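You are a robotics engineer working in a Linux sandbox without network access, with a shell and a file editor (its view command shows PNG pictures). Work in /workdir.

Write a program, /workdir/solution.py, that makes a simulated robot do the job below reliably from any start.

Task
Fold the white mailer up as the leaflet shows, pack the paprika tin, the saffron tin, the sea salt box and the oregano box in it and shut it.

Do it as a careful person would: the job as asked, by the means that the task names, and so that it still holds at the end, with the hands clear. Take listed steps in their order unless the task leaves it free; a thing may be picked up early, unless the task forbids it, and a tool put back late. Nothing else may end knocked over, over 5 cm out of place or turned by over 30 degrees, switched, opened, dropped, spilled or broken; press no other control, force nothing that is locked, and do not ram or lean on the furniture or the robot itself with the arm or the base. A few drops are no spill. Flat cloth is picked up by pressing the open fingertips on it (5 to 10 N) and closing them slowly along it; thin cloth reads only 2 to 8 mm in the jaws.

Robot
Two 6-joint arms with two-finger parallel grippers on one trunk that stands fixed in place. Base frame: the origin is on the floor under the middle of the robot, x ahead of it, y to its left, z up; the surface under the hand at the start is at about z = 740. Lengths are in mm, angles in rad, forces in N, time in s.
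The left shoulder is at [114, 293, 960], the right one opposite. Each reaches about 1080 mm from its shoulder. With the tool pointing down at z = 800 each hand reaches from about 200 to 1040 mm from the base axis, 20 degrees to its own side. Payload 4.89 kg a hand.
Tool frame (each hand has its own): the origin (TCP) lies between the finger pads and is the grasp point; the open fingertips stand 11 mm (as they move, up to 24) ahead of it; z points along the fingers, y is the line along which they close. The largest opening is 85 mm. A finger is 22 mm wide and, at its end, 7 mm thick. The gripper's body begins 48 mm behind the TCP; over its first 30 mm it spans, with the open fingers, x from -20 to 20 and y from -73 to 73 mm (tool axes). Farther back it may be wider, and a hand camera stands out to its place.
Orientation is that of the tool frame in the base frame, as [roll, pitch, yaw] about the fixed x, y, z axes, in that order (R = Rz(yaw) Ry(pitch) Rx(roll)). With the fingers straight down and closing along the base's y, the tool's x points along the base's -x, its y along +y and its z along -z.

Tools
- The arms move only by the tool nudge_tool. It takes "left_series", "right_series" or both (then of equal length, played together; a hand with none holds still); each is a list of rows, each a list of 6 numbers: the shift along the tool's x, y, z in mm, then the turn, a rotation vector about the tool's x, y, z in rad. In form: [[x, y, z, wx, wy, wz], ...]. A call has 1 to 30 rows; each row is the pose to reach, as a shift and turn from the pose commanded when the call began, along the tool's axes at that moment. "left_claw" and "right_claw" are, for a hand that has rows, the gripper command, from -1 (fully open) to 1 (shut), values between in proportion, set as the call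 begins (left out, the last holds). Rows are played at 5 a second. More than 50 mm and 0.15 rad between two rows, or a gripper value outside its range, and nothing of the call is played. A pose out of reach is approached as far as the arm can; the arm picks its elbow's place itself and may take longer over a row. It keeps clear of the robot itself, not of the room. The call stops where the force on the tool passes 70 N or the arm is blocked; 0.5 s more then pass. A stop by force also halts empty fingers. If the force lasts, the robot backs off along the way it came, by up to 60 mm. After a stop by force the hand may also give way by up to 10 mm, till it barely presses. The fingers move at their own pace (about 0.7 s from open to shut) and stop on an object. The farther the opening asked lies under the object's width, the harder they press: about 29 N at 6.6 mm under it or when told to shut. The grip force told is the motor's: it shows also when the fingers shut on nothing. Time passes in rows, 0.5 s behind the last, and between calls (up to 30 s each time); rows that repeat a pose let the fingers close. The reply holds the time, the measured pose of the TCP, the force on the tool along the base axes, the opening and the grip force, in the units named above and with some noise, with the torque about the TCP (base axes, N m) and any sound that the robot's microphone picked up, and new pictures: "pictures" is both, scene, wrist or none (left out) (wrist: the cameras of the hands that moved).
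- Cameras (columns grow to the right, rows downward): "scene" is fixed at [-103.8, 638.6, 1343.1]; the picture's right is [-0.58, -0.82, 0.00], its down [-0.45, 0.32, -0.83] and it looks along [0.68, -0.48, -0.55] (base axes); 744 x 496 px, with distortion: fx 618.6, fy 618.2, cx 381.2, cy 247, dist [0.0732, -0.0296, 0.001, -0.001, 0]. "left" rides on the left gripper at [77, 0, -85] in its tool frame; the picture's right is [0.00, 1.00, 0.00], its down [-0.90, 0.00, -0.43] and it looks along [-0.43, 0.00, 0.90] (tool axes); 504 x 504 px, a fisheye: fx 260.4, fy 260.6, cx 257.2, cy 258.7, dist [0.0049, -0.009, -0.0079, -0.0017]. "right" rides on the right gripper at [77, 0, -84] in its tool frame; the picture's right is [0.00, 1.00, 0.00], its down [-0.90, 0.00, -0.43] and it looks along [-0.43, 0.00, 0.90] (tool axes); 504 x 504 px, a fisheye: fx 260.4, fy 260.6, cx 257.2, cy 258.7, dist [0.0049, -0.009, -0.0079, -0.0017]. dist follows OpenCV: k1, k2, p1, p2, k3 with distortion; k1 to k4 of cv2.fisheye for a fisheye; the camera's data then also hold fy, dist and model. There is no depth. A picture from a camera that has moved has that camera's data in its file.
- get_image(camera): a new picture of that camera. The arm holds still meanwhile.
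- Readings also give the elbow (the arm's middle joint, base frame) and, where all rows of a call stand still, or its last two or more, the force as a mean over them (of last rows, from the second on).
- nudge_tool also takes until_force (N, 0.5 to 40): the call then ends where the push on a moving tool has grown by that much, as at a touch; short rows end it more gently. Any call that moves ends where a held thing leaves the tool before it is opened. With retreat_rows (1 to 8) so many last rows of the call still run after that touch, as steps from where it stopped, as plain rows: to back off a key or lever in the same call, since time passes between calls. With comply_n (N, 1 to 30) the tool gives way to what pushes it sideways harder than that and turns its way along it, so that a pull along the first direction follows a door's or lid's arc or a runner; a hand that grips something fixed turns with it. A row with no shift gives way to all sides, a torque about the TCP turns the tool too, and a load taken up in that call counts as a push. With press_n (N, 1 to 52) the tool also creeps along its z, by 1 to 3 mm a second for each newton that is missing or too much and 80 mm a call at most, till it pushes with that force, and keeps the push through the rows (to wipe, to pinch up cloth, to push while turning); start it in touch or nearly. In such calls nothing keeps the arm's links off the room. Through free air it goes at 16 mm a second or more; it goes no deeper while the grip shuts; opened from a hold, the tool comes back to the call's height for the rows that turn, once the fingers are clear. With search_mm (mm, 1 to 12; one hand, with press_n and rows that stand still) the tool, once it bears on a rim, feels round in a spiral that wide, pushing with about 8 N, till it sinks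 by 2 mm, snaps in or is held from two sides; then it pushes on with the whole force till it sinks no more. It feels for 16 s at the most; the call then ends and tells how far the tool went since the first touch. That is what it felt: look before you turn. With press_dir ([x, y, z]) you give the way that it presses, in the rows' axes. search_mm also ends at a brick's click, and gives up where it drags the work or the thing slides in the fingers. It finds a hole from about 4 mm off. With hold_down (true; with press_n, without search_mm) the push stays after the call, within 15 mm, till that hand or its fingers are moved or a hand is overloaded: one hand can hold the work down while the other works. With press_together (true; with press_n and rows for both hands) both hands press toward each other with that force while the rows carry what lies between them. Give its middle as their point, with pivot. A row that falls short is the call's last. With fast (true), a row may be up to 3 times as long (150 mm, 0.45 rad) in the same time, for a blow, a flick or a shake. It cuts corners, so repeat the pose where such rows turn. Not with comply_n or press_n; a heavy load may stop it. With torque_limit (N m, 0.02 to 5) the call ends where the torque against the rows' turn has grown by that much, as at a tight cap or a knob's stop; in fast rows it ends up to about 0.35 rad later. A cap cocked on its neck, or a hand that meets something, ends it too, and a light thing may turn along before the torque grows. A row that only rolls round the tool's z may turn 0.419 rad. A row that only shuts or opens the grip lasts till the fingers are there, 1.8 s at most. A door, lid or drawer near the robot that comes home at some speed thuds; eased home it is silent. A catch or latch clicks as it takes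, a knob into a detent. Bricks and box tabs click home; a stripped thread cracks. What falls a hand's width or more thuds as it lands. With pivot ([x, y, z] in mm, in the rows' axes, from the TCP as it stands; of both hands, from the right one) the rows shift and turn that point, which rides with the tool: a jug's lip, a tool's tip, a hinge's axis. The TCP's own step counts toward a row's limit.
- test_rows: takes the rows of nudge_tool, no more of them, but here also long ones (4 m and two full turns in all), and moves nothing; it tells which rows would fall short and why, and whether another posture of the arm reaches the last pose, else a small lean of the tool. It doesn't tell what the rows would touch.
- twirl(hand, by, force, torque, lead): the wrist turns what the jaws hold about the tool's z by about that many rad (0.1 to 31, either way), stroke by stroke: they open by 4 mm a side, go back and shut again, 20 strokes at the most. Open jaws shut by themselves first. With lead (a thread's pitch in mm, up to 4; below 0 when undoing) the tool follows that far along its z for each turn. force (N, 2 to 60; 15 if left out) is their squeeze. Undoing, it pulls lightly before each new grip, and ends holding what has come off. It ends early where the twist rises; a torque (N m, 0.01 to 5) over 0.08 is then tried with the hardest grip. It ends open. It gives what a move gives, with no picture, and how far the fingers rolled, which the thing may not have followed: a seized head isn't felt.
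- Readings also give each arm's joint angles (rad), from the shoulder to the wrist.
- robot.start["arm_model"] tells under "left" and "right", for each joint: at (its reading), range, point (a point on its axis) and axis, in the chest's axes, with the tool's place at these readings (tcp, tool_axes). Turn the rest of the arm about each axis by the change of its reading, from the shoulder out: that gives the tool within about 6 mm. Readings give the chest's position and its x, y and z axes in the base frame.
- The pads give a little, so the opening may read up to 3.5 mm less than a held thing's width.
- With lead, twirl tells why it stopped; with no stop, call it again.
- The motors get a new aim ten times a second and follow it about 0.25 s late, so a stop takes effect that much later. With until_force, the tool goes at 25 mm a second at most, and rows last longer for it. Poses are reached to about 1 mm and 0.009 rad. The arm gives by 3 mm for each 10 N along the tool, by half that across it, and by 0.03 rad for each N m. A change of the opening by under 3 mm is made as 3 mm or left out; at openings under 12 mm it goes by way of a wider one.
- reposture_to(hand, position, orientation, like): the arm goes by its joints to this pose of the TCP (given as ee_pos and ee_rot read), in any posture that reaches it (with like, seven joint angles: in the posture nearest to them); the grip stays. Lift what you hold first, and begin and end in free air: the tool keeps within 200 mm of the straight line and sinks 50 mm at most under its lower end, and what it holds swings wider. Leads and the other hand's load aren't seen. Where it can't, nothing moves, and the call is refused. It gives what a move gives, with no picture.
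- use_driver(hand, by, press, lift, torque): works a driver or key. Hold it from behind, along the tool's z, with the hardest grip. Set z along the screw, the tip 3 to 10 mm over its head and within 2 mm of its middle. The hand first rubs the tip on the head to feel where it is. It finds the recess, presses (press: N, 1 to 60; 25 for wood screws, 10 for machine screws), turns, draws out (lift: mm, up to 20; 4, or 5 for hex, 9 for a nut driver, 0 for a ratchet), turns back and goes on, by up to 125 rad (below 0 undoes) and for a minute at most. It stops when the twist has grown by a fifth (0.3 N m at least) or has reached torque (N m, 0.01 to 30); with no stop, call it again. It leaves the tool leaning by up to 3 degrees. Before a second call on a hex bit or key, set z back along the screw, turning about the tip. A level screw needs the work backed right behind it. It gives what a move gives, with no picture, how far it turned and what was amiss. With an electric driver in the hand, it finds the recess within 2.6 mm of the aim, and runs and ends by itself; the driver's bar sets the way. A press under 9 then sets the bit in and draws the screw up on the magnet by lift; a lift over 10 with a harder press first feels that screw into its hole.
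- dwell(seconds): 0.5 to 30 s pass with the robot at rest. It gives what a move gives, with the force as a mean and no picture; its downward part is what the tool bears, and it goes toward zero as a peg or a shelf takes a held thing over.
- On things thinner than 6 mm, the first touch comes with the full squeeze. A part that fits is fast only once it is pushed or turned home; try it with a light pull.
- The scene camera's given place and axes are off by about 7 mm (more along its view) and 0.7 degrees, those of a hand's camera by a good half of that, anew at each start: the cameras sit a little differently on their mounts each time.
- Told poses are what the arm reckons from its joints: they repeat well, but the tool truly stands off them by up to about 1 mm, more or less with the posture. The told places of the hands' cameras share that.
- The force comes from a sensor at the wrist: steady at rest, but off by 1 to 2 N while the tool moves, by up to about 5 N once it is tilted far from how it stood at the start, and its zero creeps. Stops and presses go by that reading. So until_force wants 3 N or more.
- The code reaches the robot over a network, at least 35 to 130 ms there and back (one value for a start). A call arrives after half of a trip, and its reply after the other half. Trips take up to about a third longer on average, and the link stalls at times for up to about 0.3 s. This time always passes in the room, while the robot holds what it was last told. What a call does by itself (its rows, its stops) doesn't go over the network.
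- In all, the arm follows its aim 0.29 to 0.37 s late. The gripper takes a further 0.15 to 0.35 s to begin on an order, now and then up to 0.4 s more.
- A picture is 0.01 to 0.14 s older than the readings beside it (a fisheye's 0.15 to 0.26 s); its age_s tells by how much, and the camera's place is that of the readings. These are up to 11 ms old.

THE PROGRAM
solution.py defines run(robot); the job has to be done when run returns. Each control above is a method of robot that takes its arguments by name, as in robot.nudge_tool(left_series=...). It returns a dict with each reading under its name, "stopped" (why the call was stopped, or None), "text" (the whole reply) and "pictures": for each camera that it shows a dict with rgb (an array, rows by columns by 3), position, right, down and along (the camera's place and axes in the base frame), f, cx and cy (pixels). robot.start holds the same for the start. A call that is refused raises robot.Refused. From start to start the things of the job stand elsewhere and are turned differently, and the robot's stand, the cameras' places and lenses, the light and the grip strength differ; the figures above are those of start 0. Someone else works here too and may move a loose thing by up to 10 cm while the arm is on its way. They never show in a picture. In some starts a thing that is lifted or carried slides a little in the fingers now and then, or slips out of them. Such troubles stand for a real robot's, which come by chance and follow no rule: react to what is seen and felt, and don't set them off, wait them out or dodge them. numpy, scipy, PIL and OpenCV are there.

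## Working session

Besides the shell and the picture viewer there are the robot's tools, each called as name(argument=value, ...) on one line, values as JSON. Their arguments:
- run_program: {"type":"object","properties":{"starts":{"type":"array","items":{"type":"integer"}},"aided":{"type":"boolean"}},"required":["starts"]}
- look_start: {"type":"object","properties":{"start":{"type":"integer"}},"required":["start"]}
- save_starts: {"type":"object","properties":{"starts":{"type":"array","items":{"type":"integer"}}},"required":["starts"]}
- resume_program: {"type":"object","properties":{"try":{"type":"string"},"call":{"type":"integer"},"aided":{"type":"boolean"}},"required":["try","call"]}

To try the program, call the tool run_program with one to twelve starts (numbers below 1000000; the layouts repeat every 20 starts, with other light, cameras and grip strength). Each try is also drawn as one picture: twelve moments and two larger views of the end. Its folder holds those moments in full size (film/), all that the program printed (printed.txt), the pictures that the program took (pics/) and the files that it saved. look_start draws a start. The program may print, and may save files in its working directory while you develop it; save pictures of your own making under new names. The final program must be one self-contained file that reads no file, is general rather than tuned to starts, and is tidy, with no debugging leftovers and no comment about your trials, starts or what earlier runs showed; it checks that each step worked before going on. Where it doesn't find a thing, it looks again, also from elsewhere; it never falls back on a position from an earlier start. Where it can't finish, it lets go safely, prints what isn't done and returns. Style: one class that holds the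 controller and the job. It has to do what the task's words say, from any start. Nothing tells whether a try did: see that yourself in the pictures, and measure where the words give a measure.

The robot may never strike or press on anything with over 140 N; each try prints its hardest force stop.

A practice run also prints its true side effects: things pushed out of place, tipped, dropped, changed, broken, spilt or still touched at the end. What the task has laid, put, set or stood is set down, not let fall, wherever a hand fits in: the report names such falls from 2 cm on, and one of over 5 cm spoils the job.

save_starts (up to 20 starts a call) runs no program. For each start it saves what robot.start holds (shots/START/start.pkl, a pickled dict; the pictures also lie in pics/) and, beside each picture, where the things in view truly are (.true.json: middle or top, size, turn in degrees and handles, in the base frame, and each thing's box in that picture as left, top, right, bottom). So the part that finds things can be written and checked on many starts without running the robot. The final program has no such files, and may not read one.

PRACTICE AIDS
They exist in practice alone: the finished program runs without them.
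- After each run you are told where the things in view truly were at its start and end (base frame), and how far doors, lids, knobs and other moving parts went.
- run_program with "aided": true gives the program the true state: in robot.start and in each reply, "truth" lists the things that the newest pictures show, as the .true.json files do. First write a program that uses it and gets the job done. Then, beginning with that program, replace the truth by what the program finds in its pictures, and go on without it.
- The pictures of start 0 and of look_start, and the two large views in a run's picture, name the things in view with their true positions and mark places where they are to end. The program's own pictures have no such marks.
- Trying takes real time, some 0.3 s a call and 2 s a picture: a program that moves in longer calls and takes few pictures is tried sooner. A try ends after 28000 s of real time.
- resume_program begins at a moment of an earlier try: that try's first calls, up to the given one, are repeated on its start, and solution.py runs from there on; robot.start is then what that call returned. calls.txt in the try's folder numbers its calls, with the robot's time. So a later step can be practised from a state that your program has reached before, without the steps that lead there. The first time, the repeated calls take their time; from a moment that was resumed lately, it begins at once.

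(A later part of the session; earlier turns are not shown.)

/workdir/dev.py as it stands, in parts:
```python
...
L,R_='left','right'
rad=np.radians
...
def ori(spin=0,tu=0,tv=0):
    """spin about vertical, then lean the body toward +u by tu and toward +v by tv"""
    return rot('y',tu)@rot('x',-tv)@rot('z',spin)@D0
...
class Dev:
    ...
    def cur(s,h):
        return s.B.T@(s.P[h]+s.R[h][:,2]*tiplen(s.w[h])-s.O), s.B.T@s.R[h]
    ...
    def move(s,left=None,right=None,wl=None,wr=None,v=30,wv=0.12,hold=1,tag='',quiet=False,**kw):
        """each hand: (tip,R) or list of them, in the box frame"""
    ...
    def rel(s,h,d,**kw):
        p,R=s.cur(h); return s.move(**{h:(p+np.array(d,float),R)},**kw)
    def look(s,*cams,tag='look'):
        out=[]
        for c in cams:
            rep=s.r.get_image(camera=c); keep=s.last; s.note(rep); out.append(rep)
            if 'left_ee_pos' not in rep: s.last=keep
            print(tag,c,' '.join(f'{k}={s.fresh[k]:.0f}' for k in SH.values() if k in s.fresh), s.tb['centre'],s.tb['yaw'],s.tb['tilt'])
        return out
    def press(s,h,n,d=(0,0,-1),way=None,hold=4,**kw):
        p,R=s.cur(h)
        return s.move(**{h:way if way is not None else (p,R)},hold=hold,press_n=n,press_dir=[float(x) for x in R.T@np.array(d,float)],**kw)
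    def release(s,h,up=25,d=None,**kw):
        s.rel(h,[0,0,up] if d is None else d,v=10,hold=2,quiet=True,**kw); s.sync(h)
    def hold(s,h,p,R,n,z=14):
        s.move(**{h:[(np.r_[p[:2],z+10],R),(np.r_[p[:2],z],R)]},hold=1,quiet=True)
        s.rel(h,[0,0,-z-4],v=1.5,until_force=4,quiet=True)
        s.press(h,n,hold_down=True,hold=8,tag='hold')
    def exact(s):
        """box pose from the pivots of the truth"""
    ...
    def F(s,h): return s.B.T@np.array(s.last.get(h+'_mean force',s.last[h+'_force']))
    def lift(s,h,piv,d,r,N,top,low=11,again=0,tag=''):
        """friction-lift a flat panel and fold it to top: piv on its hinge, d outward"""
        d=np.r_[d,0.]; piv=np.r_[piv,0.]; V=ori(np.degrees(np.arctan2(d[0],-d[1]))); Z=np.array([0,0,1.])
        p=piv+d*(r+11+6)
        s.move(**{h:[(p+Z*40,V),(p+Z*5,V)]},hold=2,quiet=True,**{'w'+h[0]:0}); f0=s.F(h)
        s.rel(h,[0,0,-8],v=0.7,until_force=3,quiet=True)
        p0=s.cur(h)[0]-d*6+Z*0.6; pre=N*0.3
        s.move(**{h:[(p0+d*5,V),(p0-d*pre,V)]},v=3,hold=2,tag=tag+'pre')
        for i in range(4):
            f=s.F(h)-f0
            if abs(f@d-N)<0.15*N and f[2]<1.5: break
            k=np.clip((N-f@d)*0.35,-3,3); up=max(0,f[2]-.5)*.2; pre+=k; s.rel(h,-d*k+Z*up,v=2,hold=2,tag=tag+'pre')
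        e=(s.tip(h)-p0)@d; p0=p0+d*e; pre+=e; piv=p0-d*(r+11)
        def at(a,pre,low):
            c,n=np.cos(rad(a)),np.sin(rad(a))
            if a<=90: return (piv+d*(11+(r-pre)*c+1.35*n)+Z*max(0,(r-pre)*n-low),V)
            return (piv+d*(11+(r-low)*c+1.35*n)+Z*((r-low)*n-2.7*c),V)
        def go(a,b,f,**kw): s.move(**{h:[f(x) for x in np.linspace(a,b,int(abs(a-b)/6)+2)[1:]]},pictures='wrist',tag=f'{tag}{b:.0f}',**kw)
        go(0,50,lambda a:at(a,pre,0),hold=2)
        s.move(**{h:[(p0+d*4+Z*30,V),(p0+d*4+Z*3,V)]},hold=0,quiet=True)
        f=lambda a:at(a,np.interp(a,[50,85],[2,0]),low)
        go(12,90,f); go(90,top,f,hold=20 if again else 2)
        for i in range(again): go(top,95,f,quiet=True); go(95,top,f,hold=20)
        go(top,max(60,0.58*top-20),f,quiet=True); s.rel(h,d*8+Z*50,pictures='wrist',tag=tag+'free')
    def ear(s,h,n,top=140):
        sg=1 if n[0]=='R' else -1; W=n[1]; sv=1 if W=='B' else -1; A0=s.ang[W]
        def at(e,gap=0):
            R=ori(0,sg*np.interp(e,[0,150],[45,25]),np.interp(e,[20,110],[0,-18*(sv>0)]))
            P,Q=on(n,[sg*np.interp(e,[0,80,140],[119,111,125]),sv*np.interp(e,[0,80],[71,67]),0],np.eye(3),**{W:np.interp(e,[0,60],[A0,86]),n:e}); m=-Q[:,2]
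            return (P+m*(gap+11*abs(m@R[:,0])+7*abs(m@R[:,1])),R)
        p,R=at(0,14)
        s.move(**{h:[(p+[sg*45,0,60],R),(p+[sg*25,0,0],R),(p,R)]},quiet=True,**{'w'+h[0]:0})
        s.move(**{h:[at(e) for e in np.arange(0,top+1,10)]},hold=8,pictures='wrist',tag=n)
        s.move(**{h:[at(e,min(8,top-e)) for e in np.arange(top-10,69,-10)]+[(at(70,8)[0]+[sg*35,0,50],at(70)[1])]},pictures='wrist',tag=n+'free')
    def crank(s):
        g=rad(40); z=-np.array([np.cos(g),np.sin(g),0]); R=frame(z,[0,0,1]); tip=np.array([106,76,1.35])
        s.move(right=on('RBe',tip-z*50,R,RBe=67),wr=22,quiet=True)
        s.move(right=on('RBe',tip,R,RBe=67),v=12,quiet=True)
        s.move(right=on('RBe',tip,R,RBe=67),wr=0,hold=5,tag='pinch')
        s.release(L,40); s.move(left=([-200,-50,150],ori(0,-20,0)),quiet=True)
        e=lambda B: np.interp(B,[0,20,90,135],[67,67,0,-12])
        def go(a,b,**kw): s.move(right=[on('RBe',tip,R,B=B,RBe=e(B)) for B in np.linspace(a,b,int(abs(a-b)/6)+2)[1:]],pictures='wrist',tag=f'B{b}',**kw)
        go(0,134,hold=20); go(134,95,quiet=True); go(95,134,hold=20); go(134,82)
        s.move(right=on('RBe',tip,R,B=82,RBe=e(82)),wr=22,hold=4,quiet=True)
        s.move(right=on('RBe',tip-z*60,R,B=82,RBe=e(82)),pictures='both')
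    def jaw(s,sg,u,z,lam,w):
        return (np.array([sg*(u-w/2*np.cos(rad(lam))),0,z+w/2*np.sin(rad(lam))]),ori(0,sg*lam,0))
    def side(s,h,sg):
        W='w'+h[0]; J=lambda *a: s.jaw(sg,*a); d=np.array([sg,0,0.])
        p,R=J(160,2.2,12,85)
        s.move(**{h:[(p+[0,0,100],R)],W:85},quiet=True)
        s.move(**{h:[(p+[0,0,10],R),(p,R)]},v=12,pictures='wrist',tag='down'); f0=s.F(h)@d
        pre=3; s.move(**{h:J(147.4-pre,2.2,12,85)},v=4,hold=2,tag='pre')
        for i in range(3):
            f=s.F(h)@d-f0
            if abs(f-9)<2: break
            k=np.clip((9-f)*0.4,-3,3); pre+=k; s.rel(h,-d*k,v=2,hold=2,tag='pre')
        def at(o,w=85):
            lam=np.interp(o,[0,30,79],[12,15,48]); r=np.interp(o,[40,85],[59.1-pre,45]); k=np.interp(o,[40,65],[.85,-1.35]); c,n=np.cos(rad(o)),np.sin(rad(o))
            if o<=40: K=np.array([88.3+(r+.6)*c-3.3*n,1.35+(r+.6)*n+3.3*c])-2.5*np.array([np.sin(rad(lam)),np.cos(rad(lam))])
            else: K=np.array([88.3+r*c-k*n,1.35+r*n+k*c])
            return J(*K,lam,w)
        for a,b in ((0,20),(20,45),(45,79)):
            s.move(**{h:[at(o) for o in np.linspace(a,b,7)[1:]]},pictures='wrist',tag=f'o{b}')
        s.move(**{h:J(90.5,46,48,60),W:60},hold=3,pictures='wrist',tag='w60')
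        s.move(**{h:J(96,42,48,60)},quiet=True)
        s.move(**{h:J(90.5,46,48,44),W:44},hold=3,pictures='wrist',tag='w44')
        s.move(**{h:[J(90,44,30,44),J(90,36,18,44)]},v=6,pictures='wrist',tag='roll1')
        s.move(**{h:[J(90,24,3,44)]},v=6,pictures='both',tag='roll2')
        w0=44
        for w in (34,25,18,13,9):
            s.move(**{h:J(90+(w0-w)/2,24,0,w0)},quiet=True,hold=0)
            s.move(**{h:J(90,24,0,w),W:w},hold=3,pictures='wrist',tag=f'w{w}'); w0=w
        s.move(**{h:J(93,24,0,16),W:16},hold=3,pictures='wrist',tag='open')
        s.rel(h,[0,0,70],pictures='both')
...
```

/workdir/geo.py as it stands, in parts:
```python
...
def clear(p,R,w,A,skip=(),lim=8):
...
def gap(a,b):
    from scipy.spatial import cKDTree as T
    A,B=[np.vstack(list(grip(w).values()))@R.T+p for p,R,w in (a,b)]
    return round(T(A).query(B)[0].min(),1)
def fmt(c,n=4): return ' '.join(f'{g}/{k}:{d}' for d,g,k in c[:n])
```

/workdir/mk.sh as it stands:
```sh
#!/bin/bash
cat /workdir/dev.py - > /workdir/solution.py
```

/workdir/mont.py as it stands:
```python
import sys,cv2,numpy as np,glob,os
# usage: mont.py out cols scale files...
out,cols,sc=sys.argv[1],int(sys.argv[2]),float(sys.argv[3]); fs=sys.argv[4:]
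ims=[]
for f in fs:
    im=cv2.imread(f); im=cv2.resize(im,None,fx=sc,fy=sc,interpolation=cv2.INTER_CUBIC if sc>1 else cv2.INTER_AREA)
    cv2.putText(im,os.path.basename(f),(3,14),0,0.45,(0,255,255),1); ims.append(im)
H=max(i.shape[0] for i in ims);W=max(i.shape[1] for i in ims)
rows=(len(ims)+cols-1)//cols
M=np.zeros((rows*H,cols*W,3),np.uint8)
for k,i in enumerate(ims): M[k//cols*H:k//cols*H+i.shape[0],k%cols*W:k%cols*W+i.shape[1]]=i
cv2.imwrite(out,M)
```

run_program(starts=[13], aided=true)

```text
start 13: the program ran to its end; ended at 179 s after 69 calls; force stops 0; side effects: kit box is still touched; picture: runs/019_start13/film.png
truly, at the start (base frame, mm): white mailer middle [554.0, 11.0, 741.0], turned -80.0 degrees; paprika tin middle [562.0, 277.0, 749.0], turned 56.0 degrees; white mailer inside top [558.0, 12.0, 743.0], turned -80.0 degrees; saffron tin middle [785.0, -158.0, 748.0], turned -69.0 degrees; sea salt box middle [536.0, -345.0, 749.0], turned -167.0 degrees; oregano box middle [537.0, 426.0, 749.0], turned -129.0 degrees; white mailer left inner wall middle [524.0, 183.0, 741.0], turned to -0.0 degrees (shut 90.0, open 0.0); white mailer left wall top middle [529.0, 154.0, 741.0], turned to -0.0 degrees (shut 90.0, open 0.0); white mailer right inner wall middle [585.0, -160.0, 741.0], turned to -0.0 degrees (shut 90.0, open 0.0); white mailer right wall top middle [580.0, -131.0, 741.0], turned to -0.0 degrees (shut 90.0, open 0.0); white mailer left outer wall middle [534.0, 125.0, 741.0], turned to -0.0 degrees (shut 90.0, open 0.0); white mailer left back ear middle [611.0, 130.0, 741.0], turned to 0.0 degrees (shut 90.0, open 0.0); white mailer right back ear middle [648.0, -81.0, 741.0], turned to 0.0 degrees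 (shut 90.0, open 0.0); white mailer right outer wall middle [574.0, -102.0, 741.0], turned to -0.0 degrees (shut 90.0, open 0.0); white mailer right lid wing middle [724.0, -56.0, 741.0], turned to 0.0 degrees (shut 90.0, open 0.0); white mailer left front ear middle [460.0, 104.0, 741.0], turned to -0.0 degrees (shut 90.0, open 0.0)
truly, at the end (base frame, mm): white mailer middle [552.0, 4.0, 741.0], turned -74.0 degrees; paprika tin middle [562.0, 277.0, 749.0], turned 56.0 degrees; white mailer inside top [556.0, 5.0, 743.0], turned -74.0 degrees; saffron tin middle [785.0, -158.0, 748.0], turned -69.0 degrees; sea salt box middle [536.0, -345.0, 749.0], turned -167.0 degrees; oregano box middle [537.0, 426.0, 749.0], turned -129.0 degrees; white mailer front wall middle [497.0, -13.0, 767.0], turned to 76.2 degrees (shut 90.0, open 0.0); white mailer back wall middle [609.0, 20.0, 767.0], turned to 73.4 degrees (shut 90.0, open 0.0); white mailer left outer wall middle [520.0, 114.0, 742.0], turned to 0.1 degrees (shut 90.0, open 0.0); white mailer left front ear middle [467.0, 90.0, 766.0], turned to -0.0 degrees (shut 90.0, open 0.0); white mailer right inner wall middle [595.0, -142.0, 768.0], turned to 73.6 degrees (shut 90.0, open 0.0); white mailer left back ear middle [578.0, 123.0, 766.0], turned to 0.0 degrees (shut 90.0, open 0.0); white mailer left wall top middle [512.0, 143.0, 742.0], turned to 0.0 degrees (shut 90.0, open 0.0); white mailer lid middle [630.0, 26.0, 840.0], turned to -0.1 degrees (shut 90.0, open 0.0); white mailer right lid wing middle [657.0, -66.0, 841.0], turned to 0.1 degrees (shut 90.0, open 0.0); white mailer right wall top middle [593.0, -135.0, 742.0], turned to 7.8 degrees (shut 90.0, open 0.0)
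truly, parts that move: white mailer left inner wall turns from 90 (shut) to 0 (open) degrees: -0 at the start, -0 to -0 on the way, 0 at the end; white mailer left wall top turns from 90 (shut) to 0 (open) degrees: -0 at the start, -0 to -0 on the way, 0 at the end; white mailer right inner wall turns from 90 (shut) to 0 (open) degrees: -0 at the start, -0 to 140.6 on the way, 73.6 at the end; white mailer right wall top turns from 90 (shut) to 0 (open) degrees: -0 at the start, -0 to 19.7 on the way, 7.8 at the end; white mailer left outer wall turns from 90 (shut) to 0 (open) degrees: -0 at the start, -0 to 0.1 on the way, 0.1 at the end; white mailer left back ear turns from 90 (shut) to 0 (open) degrees: 0 at the start, 0 to 0.1 on the way, 0 at the end; white mailer right back ear turns from 90 (shut) to 0 (open) degrees: 0 at the start, -9.6 to 132.6 on the way, 71.5 at the end; white mailer right outer wall turns from 90 (shut) to 0 (open) degrees: -0 at the start, -0 to 6.8 on the way, 0.3 at the end
 box=558,11,-80,0
Epre    (l -2,-0,36) R 142.9,72.0,0.1 F 6.5,0.3,0.2 w0 | F=79 box=558,11,-80,0
E50     (l -2,-0,36) R 127.0,72.1,36.4 F 3.9,-0.4,3.0 w0 | F=79 RBe=50 box=558,11,-80,0
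E90     (l -2,-0,36) R 97.5,72.2,37.3 F 0.9,0.1,-0.1 w0 | F=79 RBe=90 box=558,11,-80,0
E130    (l -2,-0,36) R 73.3,72.0,30.4 F 1.1,0.5,0.8 w0 | F=79 RBe=130 box=558,11,-80,0
Efree   (l -2,-0,36) R 127.9,72.2,78.6 F 0.3,-0.5,-0.1 w0 | F=79 RBe=70 box=558,11,-80,0
   box [558.   11.2] -79.7 10
pinch   (l -1,-0,36) R 93.1,76.7,20.6 F -3.2,-1.1,1.7 w3 | F=79 RBe=66 box=558,11,-80,0
B134    R 106.0,38.1,22.1 F -0.9,-0.3,3.9 w3 | F=78 B=133 RBe=-10 box=555,8,-77,0
B134    R 106.2,38.1,21.6 F -1.0,0.4,5.0 w3 | Ro=1 F=78 B=133 RBe=-9 box=554,7,-76,0
B82     R 105.8,52.7,26.1 F -2.1,-0.0,4.3 w3 | Ro=3 F=78 B=82 RBe=14 box=551,4,-74,3
        R 152.2,52.2,64.8 F -2.6,-0.4,-0.5 w22 | Ro=1 B=76 RBe=14 box=551,4,-74,0
   box [550.9   3.6] -73.6 9
hold    L -24.6,-4.8,2.8 F -2.0,-4.8,25.7 w0 | Ro=1 F=78 B=76 RBe=14 box=551,4,-74,0
RBe     (l -1,-5,31) R 62.7,17.8,19.8 F 0.9,0.6,0.2 w0 | Ro=1 F=78 B=74 RBe=133 box=551,4,-74,0
RBefree (l -2,-5,31) R 147.9,34.5,68.6 F -0.8,-0.4,-0.4 w0 | Ro=1 F=78 B=73 RBe=72 box=551,3,-74,0
RFe     (l -1,-4,30) R 64.0,-16.3,19.8 F -0.2,0.0,0.4 w0 | Ro=1 F=78 B=73 RFe=134 RBe=72 box=552,3,-74,0
RFefree (l -1,-3,30) R 147.0,-33.2,68.7 F -2.0,-0.4,0.0 w0 | Ro=1 F=76 B=73 RFe=73 box=552,3,-74,0
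        (l -1,-3,30) R 220.6,1.6,100.3 F -0.3,-0.3,-0.3 w0 | F=76 B=73 RFe=73 box=552,3,-74,0
   box [551.7   3.5] -73.7 10
Ipre    (l -1,-3,30) R 212.9,1.3,0.4 F 6.2,0.8,-0.1 w0 | Ro=1 F=76 B=73 box=552,3,-74,0
Ipre    (l -1,-3,30) R 212.9,1.3,0.5 F 6.8,0.4,-0.1 w0 | Ro=1 F=76 B=73 box=552,3,-74,0
Ipre    (l -1,-3,30) R 212.8,1.3,-0.0 F 10.7,0.6,0.2 w0 | F=76 B=73 box=552,3,-74,0
Ipre    (l -1,-3,30) R 212.8,1.3,0.4 F 7.7,0.1,0.1 w0 | Ro=1 F=76 B=73 box=552,4,-74,0
I50     (l -1,-3,30) R 192.7,1.5,43.6 F 3.4,0.4,1.5 w0 | Ri=32 Rt=20 F=76 B=73 RBe=72 box=552,4,-74,0
I90     (l -1,-3,30) R 157.2,1.3,47.2 F 2.6,0.9,1.0 w0 | Ri=67 Rt=19 Ro=7 F=76 B=73 RFe=73 RBe=72 box=552,4,-74,0
I155    (l -1,-2,30) R 113.6,1.5,23.3 F 1.6,0.5,1.3 w0 | Ri=141 Rt=17 Ro=2 F=76 B=73 RFe=74 RBe=74 box=552,4,-74,0
Ifree   (l -0,-2,30) R 183.9,1.1,92.6 F -0.0,0.2,-1.0 w0 | Ri=74 Rt=8 F=76 B=73 box=552,4,-74,0
look scene Lt=0 Lo=0 Ri=74 Rt=8 F=76 B=73 lid=-0 LFe=-0 LBe=0 Rw=0 [552.0, 4.0, 741.0] -74.0 0
look left Lt=0 Lo=0 Ri=74 Rt=8 F=76 B=73 lid=-0 LFe=-0 LBe=0 Rw=0 [552.0, 4.0, 741.0] -74.0 0
```

```bash
cd /workdir; head -32 $(ls -d runs/* | tail -1)/printed.txt | cut -c1-170
```

```text
   box [554.3  11.1] -79.9 7
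hold    L -4.9,13.9,5.8 F -3.3,-6.8,30.2 w0 |  box=554,11,-80,0
Fpre    (l -3,-8,36) R 12.1,-115.2,-0.1 F -0.3,-3.3,1.1 w0 |  box=555,11,-80,0
Fpre    (l -3,-5,35) R 12.5,-114.2,-0.1 F 1.5,-9.7,3.1 w0 |  box=556,11,-80,0
Fpre    (l -3,-4,34) R 12.3,-113.8,-0.0 F 1.8,-11.0,3.3 w0 |  box=556,11,-80,0
Fpre    (l -2,-2,33) R 12.4,-112.7,-0.2 F 1.0,-12.1,0.7 w0 |  box=557,11,-80,0
F50     (l -2,-1,35) R 12.5,-96.5,38.3 F 3.1,-12.5,6.0 w0 | F=46 box=558,11,-80,0
F90     (l -2,-1,36) R 12.0,-61.8,42.2 F -0.3,-2.9,-0.7 w0 | F=89 box=558,11,-80,0
F135    (l -2,-1,36) R 11.8,-31.7,32.8 F -1.0,-3.7,1.4 w0 | F=133 box=558,11,-80,0
F135    (l -2,-1,36) R 11.6,-31.0,32.4 F -1.4,-2.1,1.2 w0 | F=134 box=558,11,-80,0
Ffree   (l -2,-1,36) R 11.9,-94.5,84.2 F -0.2,0.1,-0.3 w0 | F=79 box=558,11,-80,0
   box [558.   11.3] -79.8 11
Epre    (l -2,-0,36) R 143.1,72.0,0.4 F 2.7,-0.2,-0.0 w0 | F=79 RBe=0 box=558,11,-80,0
Epre    (l -2,-1,36) R 143.0,72.0,0.1 F 6.5,0.3,0.4 w0 | F=79 box=558,11,-80,0
Epre    (l -2,-0,36) R 142.9,72.1,0.1 F 6.5,0.3,0.4 w0 | F=79 box=558,11,-80,0
Epre    (l -2,-0,36) R 143.0,72.0,0.5 F 3.5,-0.4,-0.1 w0 | F=79 RBe=0 box=558,11,-80,0
Epre    (l -2,-0,36) R 142.9,72.0,0.1 F 6.5,0.3,0.2 w0 | F=79 box=558,11,-80,0
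E50     (l -2,-0,36) R 127.0,72.1,36.4 F 3.9,-0.4,3.0 w0 | F=79 RBe=50 box=558,11,-80,0
E90     (l -2,-0,36) R 97.5,72.2,37.3 F 0.9,0.1,-0.1 w0 | F=79 RBe=90 box=558,11,-80,0
E130    (l -2,-0,36) R 73.3,72.0,30.4 F 1.1,0.5,0.8 w0 | F=79 RBe=130 box=558,11,-80,0
Efree   (l -2,-0,36) R 127.9,72.2,78.6 F 0.3,-0.5,-0.1 w0 | F=79 RBe=70 box=558,11,-80,0
   box [558.   11.2] -79.7 10
pinch   (l -1,-0,36) R 93.1,76.7,20.6 F -3.2,-1.1,1.7 w3 | F=79 RBe=66 box=558,11,-80,0
B134    R 106.0,38.1,22.1 F -0.9,-0.3,3.9 w3 | F=78 B=133 RBe=-10 box=555,8,-77,0
B134    R 106.2,38.1,21.6 F -1.0,0.4,5.0 w3 | Ro=1 F=78 B=133 RBe=-9 box=554,7,-76,0
B82     R 105.8,52.7,26.1 F -2.1,-0.0,4.3 w3 | Ro=3 F=78 B=82 RBe=14 box=551,4,-74,3
        R 152.2,52.2,64.8 F -2.6,-0.4,-0.5 w22 | Ro=1 B=76 RBe=14 box=551,4,-74,0
   box [550.9   3.6] -73.6 9
hold    L -24.6,-4.8,2.8 F -2.0,-4.8,25.7 w0 | Ro=1 F=78 B=76 RBe=14 box=551,4,-74,0
RBe     (l -1,-5,31) R 62.7,17.8,19.8 F 0.9,0.6,0.2 w0 | Ro=1 F=78 B=74 RBe=133 box=551,4,-74,0
RBefree (l -2,-5,31) R 147.9,34.5,68.6 F -0.8,-0.4,-0.4 w0 | Ro=1 F=78 B=73 RBe=72 box=551,3,-74,0
RFe     (l -1,-4,30) R 64.0,-16.3,19.8 F -0.2,0.0,0.4 w0 | Ro=1 F=78 B=73 RFe=134 RBe=72 box=552,3,-74,0
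```

```bash
cd /workdir; python3 - <<'EOF'
s=open('dev.py').read()
s=s.replace("J(147.4-pre,2.2,12,85)","J(149.2-pre,2.2,12,85)")
s=s.replace("""r=np.interp(o,[40,85],[59.1-pre,45]); k=np.interp(o,[40,65],[.85,-1.35]); c,n=np.cos(rad(o)),np.sin(rad(o))
            if o<=40: K=np.array([88.3+(r+.6)*c-3.3*n,1.35+(r+.6)*n+3.3*c])-2.5*np.array([np.sin(rad(lam)),np.cos(rad(lam))])
            else: K=np.array([88.3+r*c-k*n,1.35+r*n+k*c])
""","""r=np.interp(o,[45,55,85],[60.9-pre,60.9-pre,47]); k=np.interp(o,[45,55],[.85,-3]) if o<55 else np.interp(o,[55,70],[-3,-1.35]); c,n=np.cos(rad(o)),np.sin(rad(o))
            K=np.array([88.3+r*c-k*n,1.35+r*n+k*c])
""")
open('dev.py','w').write(s)
EOF
./mk.sh <<'EOF'
def run(robot):
    s=Dev(robot); s.exact(); s.side(R_,1)
EOF
```

```text
(no output)
```

resume_program(try="019_start13", call=69, aided=true)

```text
start 13: the program ran to its end; ended at 219 s after 24 calls; force stops 1, the hardest at 70 N; side effects: kit box is still touched; picture: runs/020_start13/film.png
truly, at the start (base frame, mm): white mailer middle [554.0, 11.0, 741.0], turned -80.0 degrees; paprika tin middle [562.0, 277.0, 749.0], turned 56.0 degrees; white mailer inside top [558.0, 12.0, 743.0], turned -80.0 degrees; saffron tin middle [785.0, -158.0, 748.0], turned -69.0 degrees; sea salt box middle [536.0, -345.0, 749.0], turned -167.0 degrees; oregano box middle [537.0, 426.0, 749.0], turned -129.0 degrees; white mailer left inner wall middle [524.0, 183.0, 741.0], turned to -0.0 degrees (shut 90.0, open 0.0); white mailer left wall top middle [529.0, 154.0, 741.0], turned to -0.0 degrees (shut 90.0, open 0.0); white mailer right inner wall middle [585.0, -160.0, 741.0], turned to -0.0 degrees (shut 90.0, open 0.0); white mailer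 right wall top middle [580.0, -131.0, 741.0], turned to -0.0 degrees (shut 90.0, open 0.0); white mailer left outer wall middle [534.0, 125.0, 741.0], turned to -0.0 degrees (shut 90.0, open 0.0); white mailer left back ear middle [611.0, 130.0, 741.0], turned to 0.0 degrees (shut 90.0, open 0.0); white mailer right back ear middle [648.0, -81.0, 741.0], turned to 0.0 degrees (shut 90.0, open 0.0); white mailer right outer wall middle [574.0, -102.0, 741.0], turned to -0.0 degrees (shut 90.0, open 0.0); white mailer right lid wing middle [724.0, -56.0, 741.0], turned to 0.0 degrees (shut 90.0, open 0.0); white mailer left front ear middle [460.0, 104.0, 741.0], turned to -0.0 degrees (shut 90.0, open 0.0)
truly, at the end (base frame, mm): white mailer middle [558.0, -5.0, 741.0], turned -73.0 degrees; paprika tin middle [562.0, 277.0, 749.0], turned 56.0 degrees; white mailer inside top [562.0, -4.0, 743.0], turned -73.0 degrees; saffron tin middle [785.0, -158.0, 748.0], turned -69.0 degrees; sea salt box middle [536.0, -345.0, 749.0], turned -167.0 degrees; oregano box middle [537.0, 426.0, 749.0], turned -129.0 degrees; white mailer right inner wall middle [588.0, -105.0, 805.0], turned to 74.4 degrees (shut 90.0, open 0.0); white mailer front wall middle [501.0, -22.0, 767.0], turned to 73.3 degrees (shut 90.0, open 0.0); white mailer left outer wall middle [525.0, 105.0, 742.0], turned to 0.9 degrees (shut 90.0, open 0.0); white mailer back wall middle [616.0, 12.0, 767.0], turned to 70.9 degrees (shut 90.0, open 0.0); white mailer left front ear middle [471.0, 81.0, 766.0], turned to 0.0 degrees (shut 90.0, open 0.0); white mailer right wall top middle [593.0, -123.0, 786.0], turned to 16.3 degrees (shut 90.0, open 0.0); white mailer left back ear middle [584.0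, 115.0, 765.0], turned to 0.1 degrees (shut 90.0, open 0.0); white mailer right lid wing middle [667.0, -73.0, 839.0], turned to 0.1 degrees (shut 90.0, open 0.0); white mailer right front ear middle [547.0, -103.0, 772.0], turned to 73.6 degrees (shut 90.0, open 0.0); white mailer right back ear middle [622.0, -82.0, 772.0], turned to 71.9 degrees (shut 90.0, open 0.0)
truly, parts that move: white mailer left inner wall turns from 90 (shut) to 0 (open) degrees: -0 at the start, -0 to -0 on the way, 0 at the end; white mailer left wall top turns from 90 (shut) to 0 (open) degrees: -0 at the start, -0 to -0 on the way, 0 at the end; white mailer right inner wall turns from 90 (shut) to 0 (open) degrees: -0 at the start, -0 to 140.6 on the way, 74.4 at the end; white mailer right wall top turns from 90 (shut) to 0 (open) degrees: -0 at the start, -0 to 34 on the way, 16.3 at the end; white mailer left outer wall turns from 90 (shut) to 0 (open) degrees: -0 at the start, -0 to 0.9 on the way, 0.9 at the end; white mailer left back ear turns from 90 (shut) to 0 (open) degrees: 0 at the start, 0 to 0.1 on the way, 0.1 at the end; white mailer right back ear turns from 90 (shut) to 0 (open) degrees: 0 at the start, -9.6 to 132.6 on the way, 71.9 at the end; white mailer right outer wall turns from 90 (shut) to 0 (open) degrees: -0 at the start, -0 to 90.2 on the way, 89.6 at the end
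   box [552.3   3.5] -73.7 10
down    (l -0,-2,30) R 118.1,-0.2,11.6 F -0.4,-0.2,-0.1 w85 | Ri=74 Rt=8 F=76 B=73 RFe=73 RBe=72 box=552,4,-74,0
pre     (l -0,-2,30) R 106.9,0.1,11.8 F 5.7,-1.5,0.2 w86 | Ri=80 Rt=8 F=76 B=73 RFe=73 RBe=72 box=552,4,-74,0
pre     (l -1,-2,30) R 106.3,0.3,11.7 F 8.9,-1.3,0.5 w86 | Ri=90 Rt=10 F=76 B=73 RFe=73 RBe=72 box=552,4,-74,0
o20     (l -1,-2,30) R 102.1,0.1,32.7 F 5.4,-1.0,0.5 w86 | Ri=90 Rt=11 Ro=18 F=76 B=73 RFe=73 RBe=72 box=552,4,-74,0
o45     (l -1,-2,30) R 91.6,0.6,61.7 F 3.4,-0.5,1.7 w86 | Ri=86 Rt=11 Ro=42 F=76 B=73 RFe=73 RBe=72 box=552,4,-74,0
o79     (l -0,-2,30) R 71.1,0.3,81.1 F 0.0,-1.4,1.0 w85 | Ri=74 Rt=8 Ro=77 F=73 B=70 RFe=84 RBe=84 box=552,4,-74,0
w60     (l -0,-2,30) R 70.7,0.1,68.8 F -0.3,-1.5,-0.4 w61 | Ri=74 Rt=8 Ro=86 F=73 B=70 RFe=88 RBe=88 box=552,4,-74,0
w44     (l -0,-2,30) R 76.2,-0.1,62.7 F -1.1,-1.8,-0.9 w45 | Ri=74 Rt=8 Ro=86 F=73 B=70 RFe=88 RBe=88 box=552,4,-74,0
roll1   (l -0,-1,30) R 68.7,0.4,43.8 F 0.8,-0.0,1.2 w45 | Ri=96 Rt=10 Ro=88 F=73 B=70 RFe=89 RBe=89 box=552,4,-74,0
roll2   (l 0,-1,30) R 67.6,-0.5,25.7 F -2.2,1.3,0.1 w45 | Ri=117 Rt=13 Ro=88 F=73 B=70 RFe=89 RBe=89 box=552,4,-74,0
w34     R 71.2,-1.0,22.6 F 0.9,-0.8,3.1 w36 STOP:stopped in row 2 (left hand): the force on the tool passed its limit at 70 N (the readings | Lo=1 Ri=125 Rt=15 Ro=90 F=73 B=70 RFe=90 RBe=90 box=552,4,-74,0
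w25     R 77.3,0.2,23.6 F 2.5,-0.2,0.4 w31 | Ri=121 Rt=23 Ro=90 F=73 B=70 RFe=90 RBe=90 box=554,1,-74,0
w18     (l 1,0,4) R 80.7,0.4,23.6 F 1.6,-0.6,1.2 w28 | Ri=119 Rt=29 Ro=90 F=73 B=70 RFe=89 RBe=89 box=555,-1,-74,0
w13     (l 2,1,4) R 82.7,0.4,23.7 F -0.1,-0.8,1.0 w27 | Ri=117 Rt=32 Ro=90 F=73 B=71 RFe=89 RBe=89 box=555,-2,-74,0
w9      (l 3,1,4) R 84.4,0.6,23.6 F -2.1,-0.4,0.6 w27 | Ri=116 Rt=34 Ro=90 F=73 B=71 RFe=89 RBe=89 box=556,-4,-74,0
open    (l 3,0,4) R 84.6,0.6,23.6 F -1.0,-0.2,0.7 w27 | Ri=116 Rt=34 Ro=90 F=73 B=71 RFe=89 RBe=89 box=556,-4,-74,0
        R 84.8,0.5,92.8 F -0.1,0.0,-0.6 w16 STOP:stopped in row 4 (right hand): the held thing left the tool; the commanded pose is now the | Lo=1 Ri=74 Rt=16 F=73 B=71 RFe=74 RBe=72 box=558,-5,-73,0
```

```bash
cd /workdir; ls runs/020_start13/pics | grep png; python3 mont.py v/a.png 3 1 $(ls runs/020_start13/pics/*_right.png | sed -n '5p;7p;9p;10p;11p;15p')
```

```text
092_left.png
094_right.png
098_right.png
099_right.png
100_right.png
101_right.png
103_right.png
105_right.png
106_right.png
106_scene.png
108_right.png
110_right.png
112_right.png
114_right.png
117_right.png
118_right.png
119_right.png
119_scene.png
```

View /workdir/v/a.png

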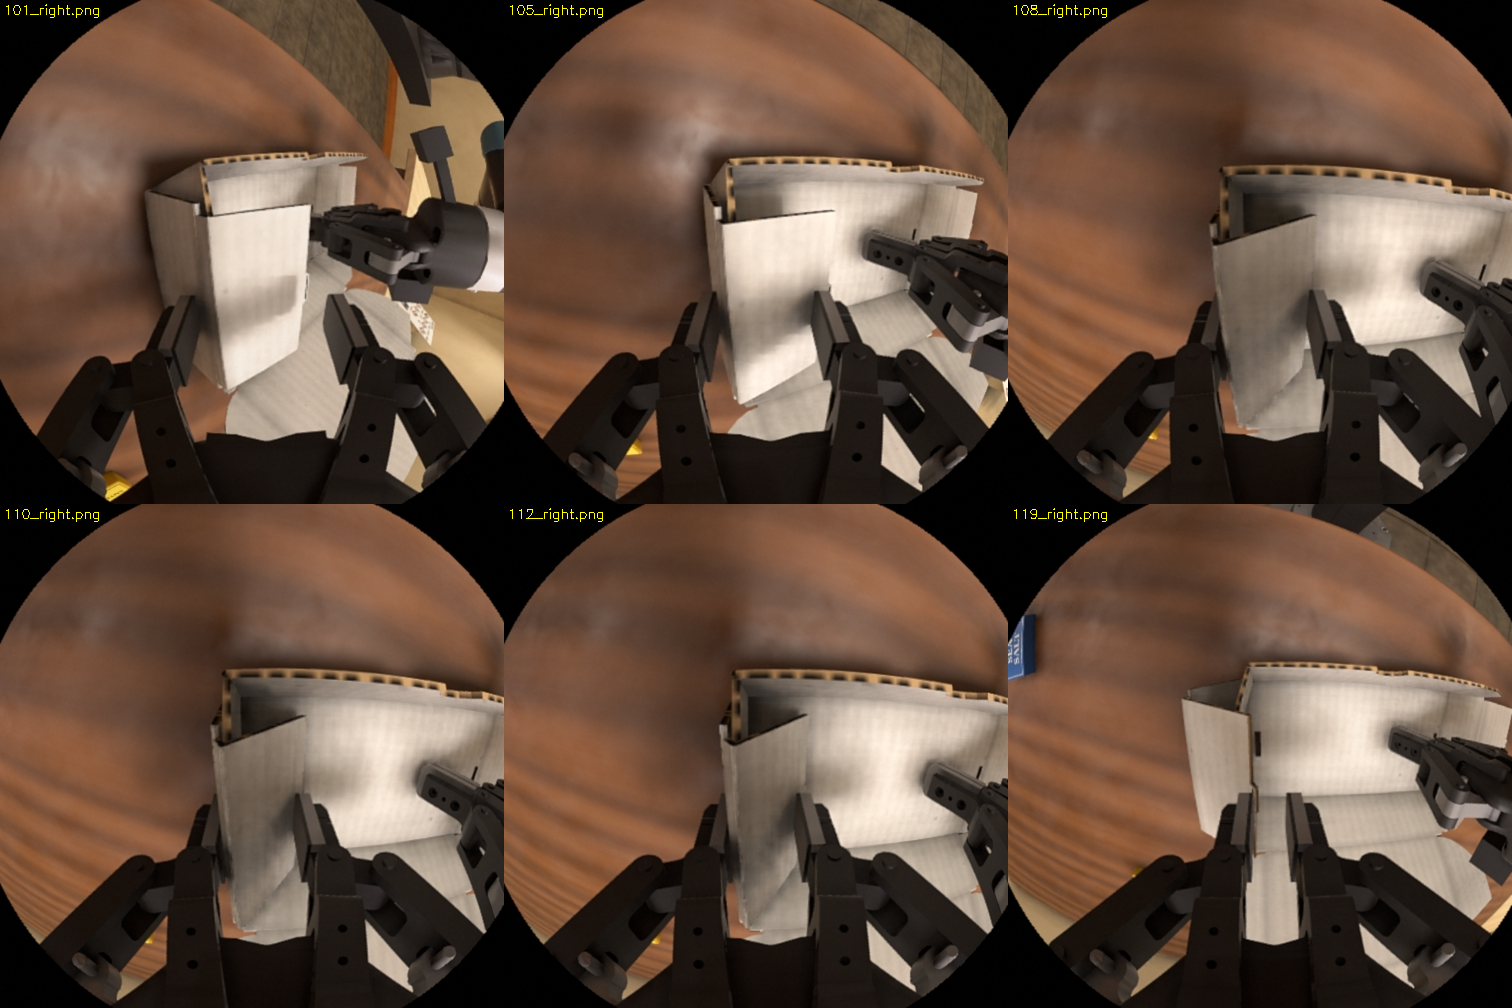

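```bash
cd /workdir; python3 - <<'EOF'
s=open('dev.py').read()
# lift: tolerance, growing preload
s=s.replace("def lift(s,h,piv,d,r,N,top,low=11,again=0,tag=''):","def lift(s,h,piv,d,r,N,top,low=11,again=0,sag=0,a1=50,tag=''):")
s=s.replace("if abs(f@d-N)<0.15*N and f[2]<1.5: break","if -1.5<f@d-N<2.5 and f[2]<3.5: break")
s=s.replace("go(0,50,lambda a:at(a,pre,0),hold=2)","go(0,a1,lambda a:at(a,pre+sag*min(1,a/15),0),hold=2)")
s=s.replace("(p0+d*4+Z*30,V),(p0+d*4+Z*3,V)","(p0+d*4+Z*r*.55,V),(p0+d*4+Z*3,V)")
s=s.replace("go(12,90,f); go(90,top,f,hold=20 if again else 2)","go(12 if r<80 else 6,90,f)\n        if top>90: go(90,top,f,hold=20 if again else 2)")
s=s.replace("go(top,max(60,0.58*top-20),f,quiet=True)","go(top,0.58*top-15,f,quiet=True)")
s=s.replace("def ear(s,h,n,top=140):","def ear(s,h,n,top=152):").replace("[0,80,140],[119,111,125]","[0,80,152],[119,111,126]").replace("np.arange(0,top+1,10)","np.linspace(0,top,16)")
a=s.index("        s.release(L,40); s.move(left=([-200"); b=s.index("        e=lambda B")
s=s[:a]+s[b:]
a=s.index("    def side("); b=s.index("HINGE={")
s=s[:a]+'''    def draw(s,h,sg):
        """pull both walls upright by the ears of one side"""
        W='w'+h[0]; V=ori(90*sg); u=sg*90
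        s.move(**{h:[([u+sg*40,0,110],V),([u,0,90],V)],W:60},quiet=True)
        s.move(**{h:([u,0,63],V)},hold=2,pictures='wrist',tag='above')
        s.rel(h,[0,0,-16],v=1,until_force=4,tag='touch')
        for w in (50,40,30,24):
            s.press(h,7,hold=3,quiet=True); z=s.cur(h)[0][2]
            s.move(**{h:([u,0,z-3.5],V),W:w},hold=3,pictures='wrist',tag=f'draw{w}')
        s.press(h,16,hold_down=True,hold=6,pictures='wrist',tag='held')
    def side(s,h,sg):
        W='w'+h[0]; J=lambda *a: s.jaw(sg,*a); d=np.array([sg,0,0.])
        def at(o):
            c,n=np.cos(rad(o)),np.sin(rad(o)); r=np.interp(o,[40,90],[92,87])
            return J(88.3+r*c+25,1.35+r*n-41,60,44)
        p,R=at(38)
        s.move(**{h:[(p+[sg*40,0,90],R),(p+[sg*40,0,0],R),(p,R)],W:44},quiet=True)
        s.move(**{h:[at(o) for o in np.linspace(38,90,9)[1:]]},pictures='wrist',tag='o90')
        for a in ((90.3,46,60),(90.3,46,45),(90.3,42,30),(90.3,34,15),(90.3,25,2)):
            s.move(**{h:J(*a,44)},v=6,pictures='wrist',tag=f'roll{a[2]}')
        w0=44
        for w in (34,25,18,13,9):
            s.move(**{h:J(90.3+(w0-w)/2,25,0,w0)},quiet=True,hold=0)
            s.move(**{h:J(90,25,0,w),W:w},hold=3,pictures='wrist',tag=f'w{w}'); w0=w
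'''+s[b:]
open('dev.py','w').write(s)
EOF
python3 - <<'EOF'
import sys; sys.path.insert(0,'/workdir')
from geo import *
A=dict(B=86,F=86,lid=-15,Ro=90,Rt=90,Ri=90,RFe=90,RBe=90)
J=lambda u,z,lam,w:(np.array([-(u-w/2*np.cos(rad(lam))),0,z+w/2*np.sin(rad(lam))]),ori(0,-lam,0),w)
for u,l in ((30,20),(35,18),(40,15),(30,25)):
    H=(np.array([u,-4,6.]),ori(90,l,0),0); print(u,l,fmt(clear(*H,A,skip=(None,),lim=12)),gap(H,J(90,25,2,44)),gap(H,(np.array([-58,17,20.]),ori(0,-25,-18),0)))
print(fmt(clear(np.array([-10,-28,4.]),ori(0,-10,0),0,dict(F=78,B=134,lid=-50),skip=(None,),lim=12)))
print(fmt(clear(np.array([-90,0,47.]),ori(-90),30,dict(F=90,B=90,lid=-15,LFe=80,LBe=80),lim=12)))
EOF
./mk.sh <<'EOF'
def run(robot):
    s=Dev(robot); s.exact()
    s.move(left=([-30,-10,60],ori(0,-20,0)),right=([0,-125,120],ori(0)),wl=0,wr=0,quiet=True)
    s.hold(L,[-5,14],ori(0,-20,20),35)
    s.lift(R_,(12,-51.5),(0,-1),53.2,13,135,again=1,tag='F')
    s.exact()
    s.move(right=([150,72,100],ori(90)),quiet=True)
    s.lift(R_,(85,72),(1,0),47.6,6,130,tag='E')
    s.release(L,35); s.hold(L,[-15,-28],ori(0,-10,0),30)
    s.exact(); s.crank(); s.exact()
    s.release(L,35); s.move(left=([-38,-4,70],ori(-90,-18,0)),quiet=True); s.hold(L,[-35,-4],ori(-90,-18,0),30)
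    s.ear(R_,'RBe'); s.ear(R_,'RFe')
    s.move(right=([220,0,100],ori(90)),pictures='both'); s.exact()
    s.lift(R_,(88.3,0),(1,0),114,4.5,90,sag=1.5,a1=40,tag='S')
    s.look('scene','left')
EOF
```

```text
30 20 pad+/table:2.2 pad-/table:2.2 cpl-/lid:5.7 cpl-/Rw:7.1 13.9 46.2
35 18 pad+/table:2.6 pad-/table:2.6 cpl-/lid:6.2 cpl-/Rw:6.5 15.2 47.5
40 15 pad+/table:3.2 pad-/table:3.2 fol+/Ri:6.8 fol-/Ri:6.8 14.9 47.2
30 25 pad+/table:1.4 pad-/table:1.4 cpl-/Rw:4.4 cpl-/lid:4.6 23.2 55.4
blk/lid:-1.3 blk/tuck:-0.6 pad+/table:2.8 pad-/table:4.0
pad+/LBe:0.1 pad-/LFe:0.1 cpl+/lid:5.5 cpl+/Lw:5.5
```

run_program(starts=[13], aided=true)

```text
start 13: the program ran to its end; ended at 177 s after 67 calls; force stops 0; side effects: kit box is still touched; picture: runs/021_start13/film.png
truly, at the start (base frame, mm): white mailer middle [554.0, 11.0, 741.0], turned -80.0 degrees; paprika tin middle [562.0, 277.0, 749.0], turned 56.0 degrees; white mailer inside top [558.0, 12.0, 743.0], turned -80.0 degrees; saffron tin middle [785.0, -158.0, 748.0], turned -69.0 degrees; sea salt box middle [536.0, -345.0, 749.0], turned -167.0 degrees; oregano box middle [537.0, 426.0, 749.0], turned -129.0 degrees; white mailer left inner wall middle [524.0, 183.0, 741.0], turned to -0.0 degrees (shut 90.0, open 0.0); white mailer left wall top middle [529.0, 154.0, 741.0], turned to -0.0 degrees (shut 90.0, open 0.0); white mailer right inner wall middle [585.0, -160.0, 741.0], turned to -0.0 degrees (shut 90.0, open 0.0); white mailer right wall top middle [580.0, -131.0, 741.0], turned to -0.0 degrees (shut 90.0, open 0.0); white mailer left outer wall middle [534.0, 125.0, 741.0], turned to -0.0 degrees (shut 90.0, open 0.0); white mailer left back ear middle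 [611.0, 130.0, 741.0], turned to 0.0 degrees (shut 90.0, open 0.0); white mailer right back ear middle [648.0, -81.0, 741.0], turned to 0.0 degrees (shut 90.0, open 0.0); white mailer right outer wall middle [574.0, -102.0, 741.0], turned to -0.0 degrees (shut 90.0, open 0.0); white mailer right lid wing middle [724.0, -56.0, 741.0], turned to 0.0 degrees (shut 90.0, open 0.0); white mailer left front ear middle [460.0, 104.0, 741.0], turned to -0.0 degrees (shut 90.0, open 0.0)
truly, at the end (base frame, mm): white mailer middle [557.0, 10.0, 741.0], turned -80.0 degrees; paprika tin middle [562.0, 277.0, 749.0], turned 56.0 degrees; white mailer inside top [561.0, 11.0, 743.0], turned -80.0 degrees; saffron tin middle [785.0, -158.0, 748.0], turned -69.0 degrees; sea salt box middle [536.0, -345.0, 749.0], turned -167.0 degrees; oregano box middle [537.0, 426.0, 749.0], turned -129.0 degrees; white mailer front wall middle [500.0, 0.0, 767.0], turned to 75.1 degrees (shut 90.0, open 0.0); white mailer back wall middle [617.0, 20.0, 766.0], turned to 69.6 degrees (shut 90.0, open 0.0); white mailer left outer wall middle [538.0, 124.0, 742.0], turned to 0.1 degrees (shut 90.0, open 0.0); white mailer left front ear middle [482.0, 106.0, 766.0], turned to 0.0 degrees (shut 90.0, open 0.0); white mailer left back ear middle [599.0, 126.0, 765.0], turned to 0.1 degrees (shut 90.0, open 0.0); white mailer left wall top middle [533.0, 153.0, 742.0], turned to -0.0 degrees (shut 90.0, open 0.0); white mailer lid middle [664.0, 28.0, 824.0], turned to -28.6 degrees (shut 90.0, open 0.0); white mailer right inner wall middle [586.0, -161.0, 742.0], turned to -0.9 degrees (shut 90.0, open 0.0); white mailer left inner wall middle [529.0, 182.0, 742.0], turned to -0.0 degrees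 (shut 90.0, open 0.0); white mailer right front ear middle [536.0, -83.0, 771.0], turned to 79.9 degrees (shut 90.0, open 0.0)
truly, parts that move: white mailer left inner wall turns from 90 (shut) to 0 (open) degrees: -0 at the start, -0 to -0 on the way, -0 at the end; white mailer left wall top turns from 90 (shut) to 0 (open) degrees: -0 at the start, -0 to -0 on the way, -0 at the end; white mailer right inner wall turns from 90 (shut) to 0 (open) degrees: -0 at the start, -0.9 to -0 on the way, -0.9 at the end; white mailer right wall top turns from 90 (shut) to 0 (open) degrees: -0 at the start, -0.8 to -0 on the way, -0.8 at the end; white mailer left outer wall turns from 90 (shut) to 0 (open) degrees: -0 at the start, -0 to 0.1 on the way, 0.1 at the end; white mailer left back ear turns from 90 (shut) to 0 (open) degrees: 0 at the start, 0 to 0.1 on the way, 0.1 at the end; white mailer right back ear turns from 90 (shut) to 0 (open) degrees: 0 at the start, -12 to 143.6 on the way, 77.7 at the end; white mailer right outer wall turns from 90 (shut) to 0 (open) degrees: -0 at the start, -0 to 0.9 on the way, 0.8 at the end
3 F 2.3,-0.6,-0.0 w0 | F=78 RBe=1 box=558,11,-80,0
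Epre    (l -2,-0,35) R 143.0,72.6,0.4 F 5.9,-0.7,0.3 w0 | F=78 RBe=1 box=558,11,-80,0
E50     (l -2,-0,35) R 126.9,72.4,36.4 F 4.8,-1.7,2.8 w0 | F=78 RBe=50 box=558,11,-80,0
E90     (l -2,-0,35) R 97.2,72.0,36.9 F 1.0,0.9,-0.1 w0 | F=78 RBe=90 box=558,11,-80,0
E130    (l -2,-0,35) R 73.3,72.2,29.8 F 1.0,0.7,0.7 w0 | F=78 RBe=130 box=558,11,-80,0
Efree   (l -2,-0,36) R 127.3,72.1,79.4 F -0.5,0.2,-0.1 w0 | F=78 RBe=67 box=558,11,-80,0
hold    L -14.6,-28.2,2.4 F -4.3,-5.2,26.0 w0 | F=78 RBe=67 box=556,11,-80,0
   box [556.1  11.2] -79.8 10
pinch   (l -4,-5,29) R 92.9,75.6,20.1 F -2.6,-1.6,0.0 w3 | F=78 RBe=67 box=556,11,-80,0
B134    (l -2,-6,29) R 105.9,37.4,22.6 F -2.1,4.7,2.1 w4 | F=78 B=132 lid=-52 RBe=-12 box=556,10,-80,0
B134    (l -2,-5,29) R 105.6,37.2,22.5 F -0.8,3.7,3.2 w3 | F=78 B=132 lid=-53 RBe=-12 box=556,10,-80,0
B82     (l -2,-4,28) R 106.2,51.7,26.4 F 1.8,-0.1,2.5 w3 | F=78 B=82 RBe=7 box=556,10,-80,0
        (l -2,-4,28) R 151.2,51.0,64.5 F -2.3,-1.0,0.1 w22 | F=78 B=73 RBe=8 box=557,10,-80,0
   box [556.7  10.1] -80.1 10
hold    L -35.1,-3.3,5.4 F -1.9,-4.7,26.1 w0 | F=78 B=73 RBe=8 box=556,10,-80,0
RBe     (l -2,-4,29) R 54.4,21.6,19.0 F 0.7,-0.2,0.7 w0 | F=78 B=70 RBe=144 box=557,10,-80,0
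RBefree (l -1,-4,29) R 147.3,33.2,68.1 F -1.4,0.1,0.0 w0 | F=78 B=70 RBe=78 box=557,10,-80,0
RFe     (l -1,-4,29) R 55.6,-22.1,18.8 F -0.7,0.3,0.4 w0 | F=76 B=70 RFe=147 RBe=78 box=557,10,-80,0
RFefree (l -1,-3,29) R 147.4,-33.9,68.6 F -1.4,-0.9,0.4 w0 | F=75 B=70 RFe=80 box=557,10,-80,0
        (l -1,-3,29) R 219.7,-0.5,100.1 F -0.4,-0.0,-0.3 w0 | F=75 B=70 lid=-29 RFe=80 box=557,10,-80,0
   box [557.1  10.2] -80.3 10
Spre    (l -1,-3,29) R 213.1,-0.1,0.1 F 3.1,-0.7,0.2 w0 | F=75 B=70 RFe=80 box=557,10,-80,0
Spre    (l -1,-3,29) R 213.0,-0.1,0.1 F 3.1,-0.6,0.1 w0 | F=75 B=70 RFe=80 box=557,10,-80,0
Spre    (l -1,-3,29) R 213.0,0.0,0.2 F 5.3,-1.8,0.1 w0 | F=75 B=70 RFe=80 box=557,10,-80,0
S40     (l -1,-3,29) R 184.9,-0.2,71.7 F 0.0,-0.1,-0.4 w0 | Ri=-1 Rt=-1 Ro=1 F=75 B=70 RBe=78 box=557,10,-80,0
S90     (l -0,-2,29) R 99.8,-0.2,103.2 F -0.1,-0.1,0.0 w0 | Ro=1 F=75 B=70 RFe=80 RBe=78 box=557,10,-80,0
Sfree   (l -0,-2,29) R 196.9,-1.0,106.8 F -0.0,0.5,0.0 w0 | Ri=-1 F=75 B=70 lid=-29 RFe=80 box=557,10,-80,0
look scene Li=-0 Lt=-0 Lo=0 Ri=-1 F=75 B=70 lid=-29 LFe=0 RFe=80 LBe=0 [557.0, 10.0, 741.0] -80.0 0
look left Li=-0 Lt=-0 Lo=0 Ri=-1 F=75 B=70 lid=-29 LFe=0 RFe=80 LBe=0 [557.0, 10.0, 741.0] -80.0 0
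```

```bash
cd /workdir; sed -n 53,58p runs/021_start13/calls.txt; python3 - <<'EOF'
s=open('dev.py').read()
s=s.replace("go(0,a1,lambda a:at(a,pre+sag*min(1,a/15),0),hold=2)","s.move(**{h:[at(a,pre+sag*min(1,a/15),0) for a in np.r_[np.degrees(np.array([1,2.5,4.5,7,10])/r),np.arange(np.degrees(14/r),a1,np.degrees(6/r)),a1]]},pictures='wrist',tag=tag+'up',hold=2)")
open('dev.py','w').write(s)
EOF
./mk.sh <<'EOF'
def run(robot):
    s=Dev(robot); s.exact()
    s.lift(R_,(88.3,0),(1,0),114,9,90,sag=1,a1=40,tag='S')
    s.move(right=([200,-20,150],ori(0)),quiet=True)
    s.P[L]=s.P[L]+0; s.release(L,45); s.move(left=([-200,-30,120],ori(0,-30,0)),quiet=True)
    s.move(right=([35,-4,80],ori(90,18,0)),quiet=True); s.hold(R_,[35,-4],ori(90,18,0),30)
    s.look('scene','right'); s.exact()
    s.ear(L,'LBe'); s.ear(L,'LFe')
    s.draw(L,-1)
    s.release(R_,45); s.move(right=([100,-10,150],ori(45,20,0)),pictures='both'); s.exact()
EOF
```

```text
53 149.6 s nudge_tool
54 152.7 s nudge_tool
55 156.3 s nudge_tool
56 158.4 s nudge_tool
57 161.0 s nudge_tool
58 162.8 s nudge_tool
```

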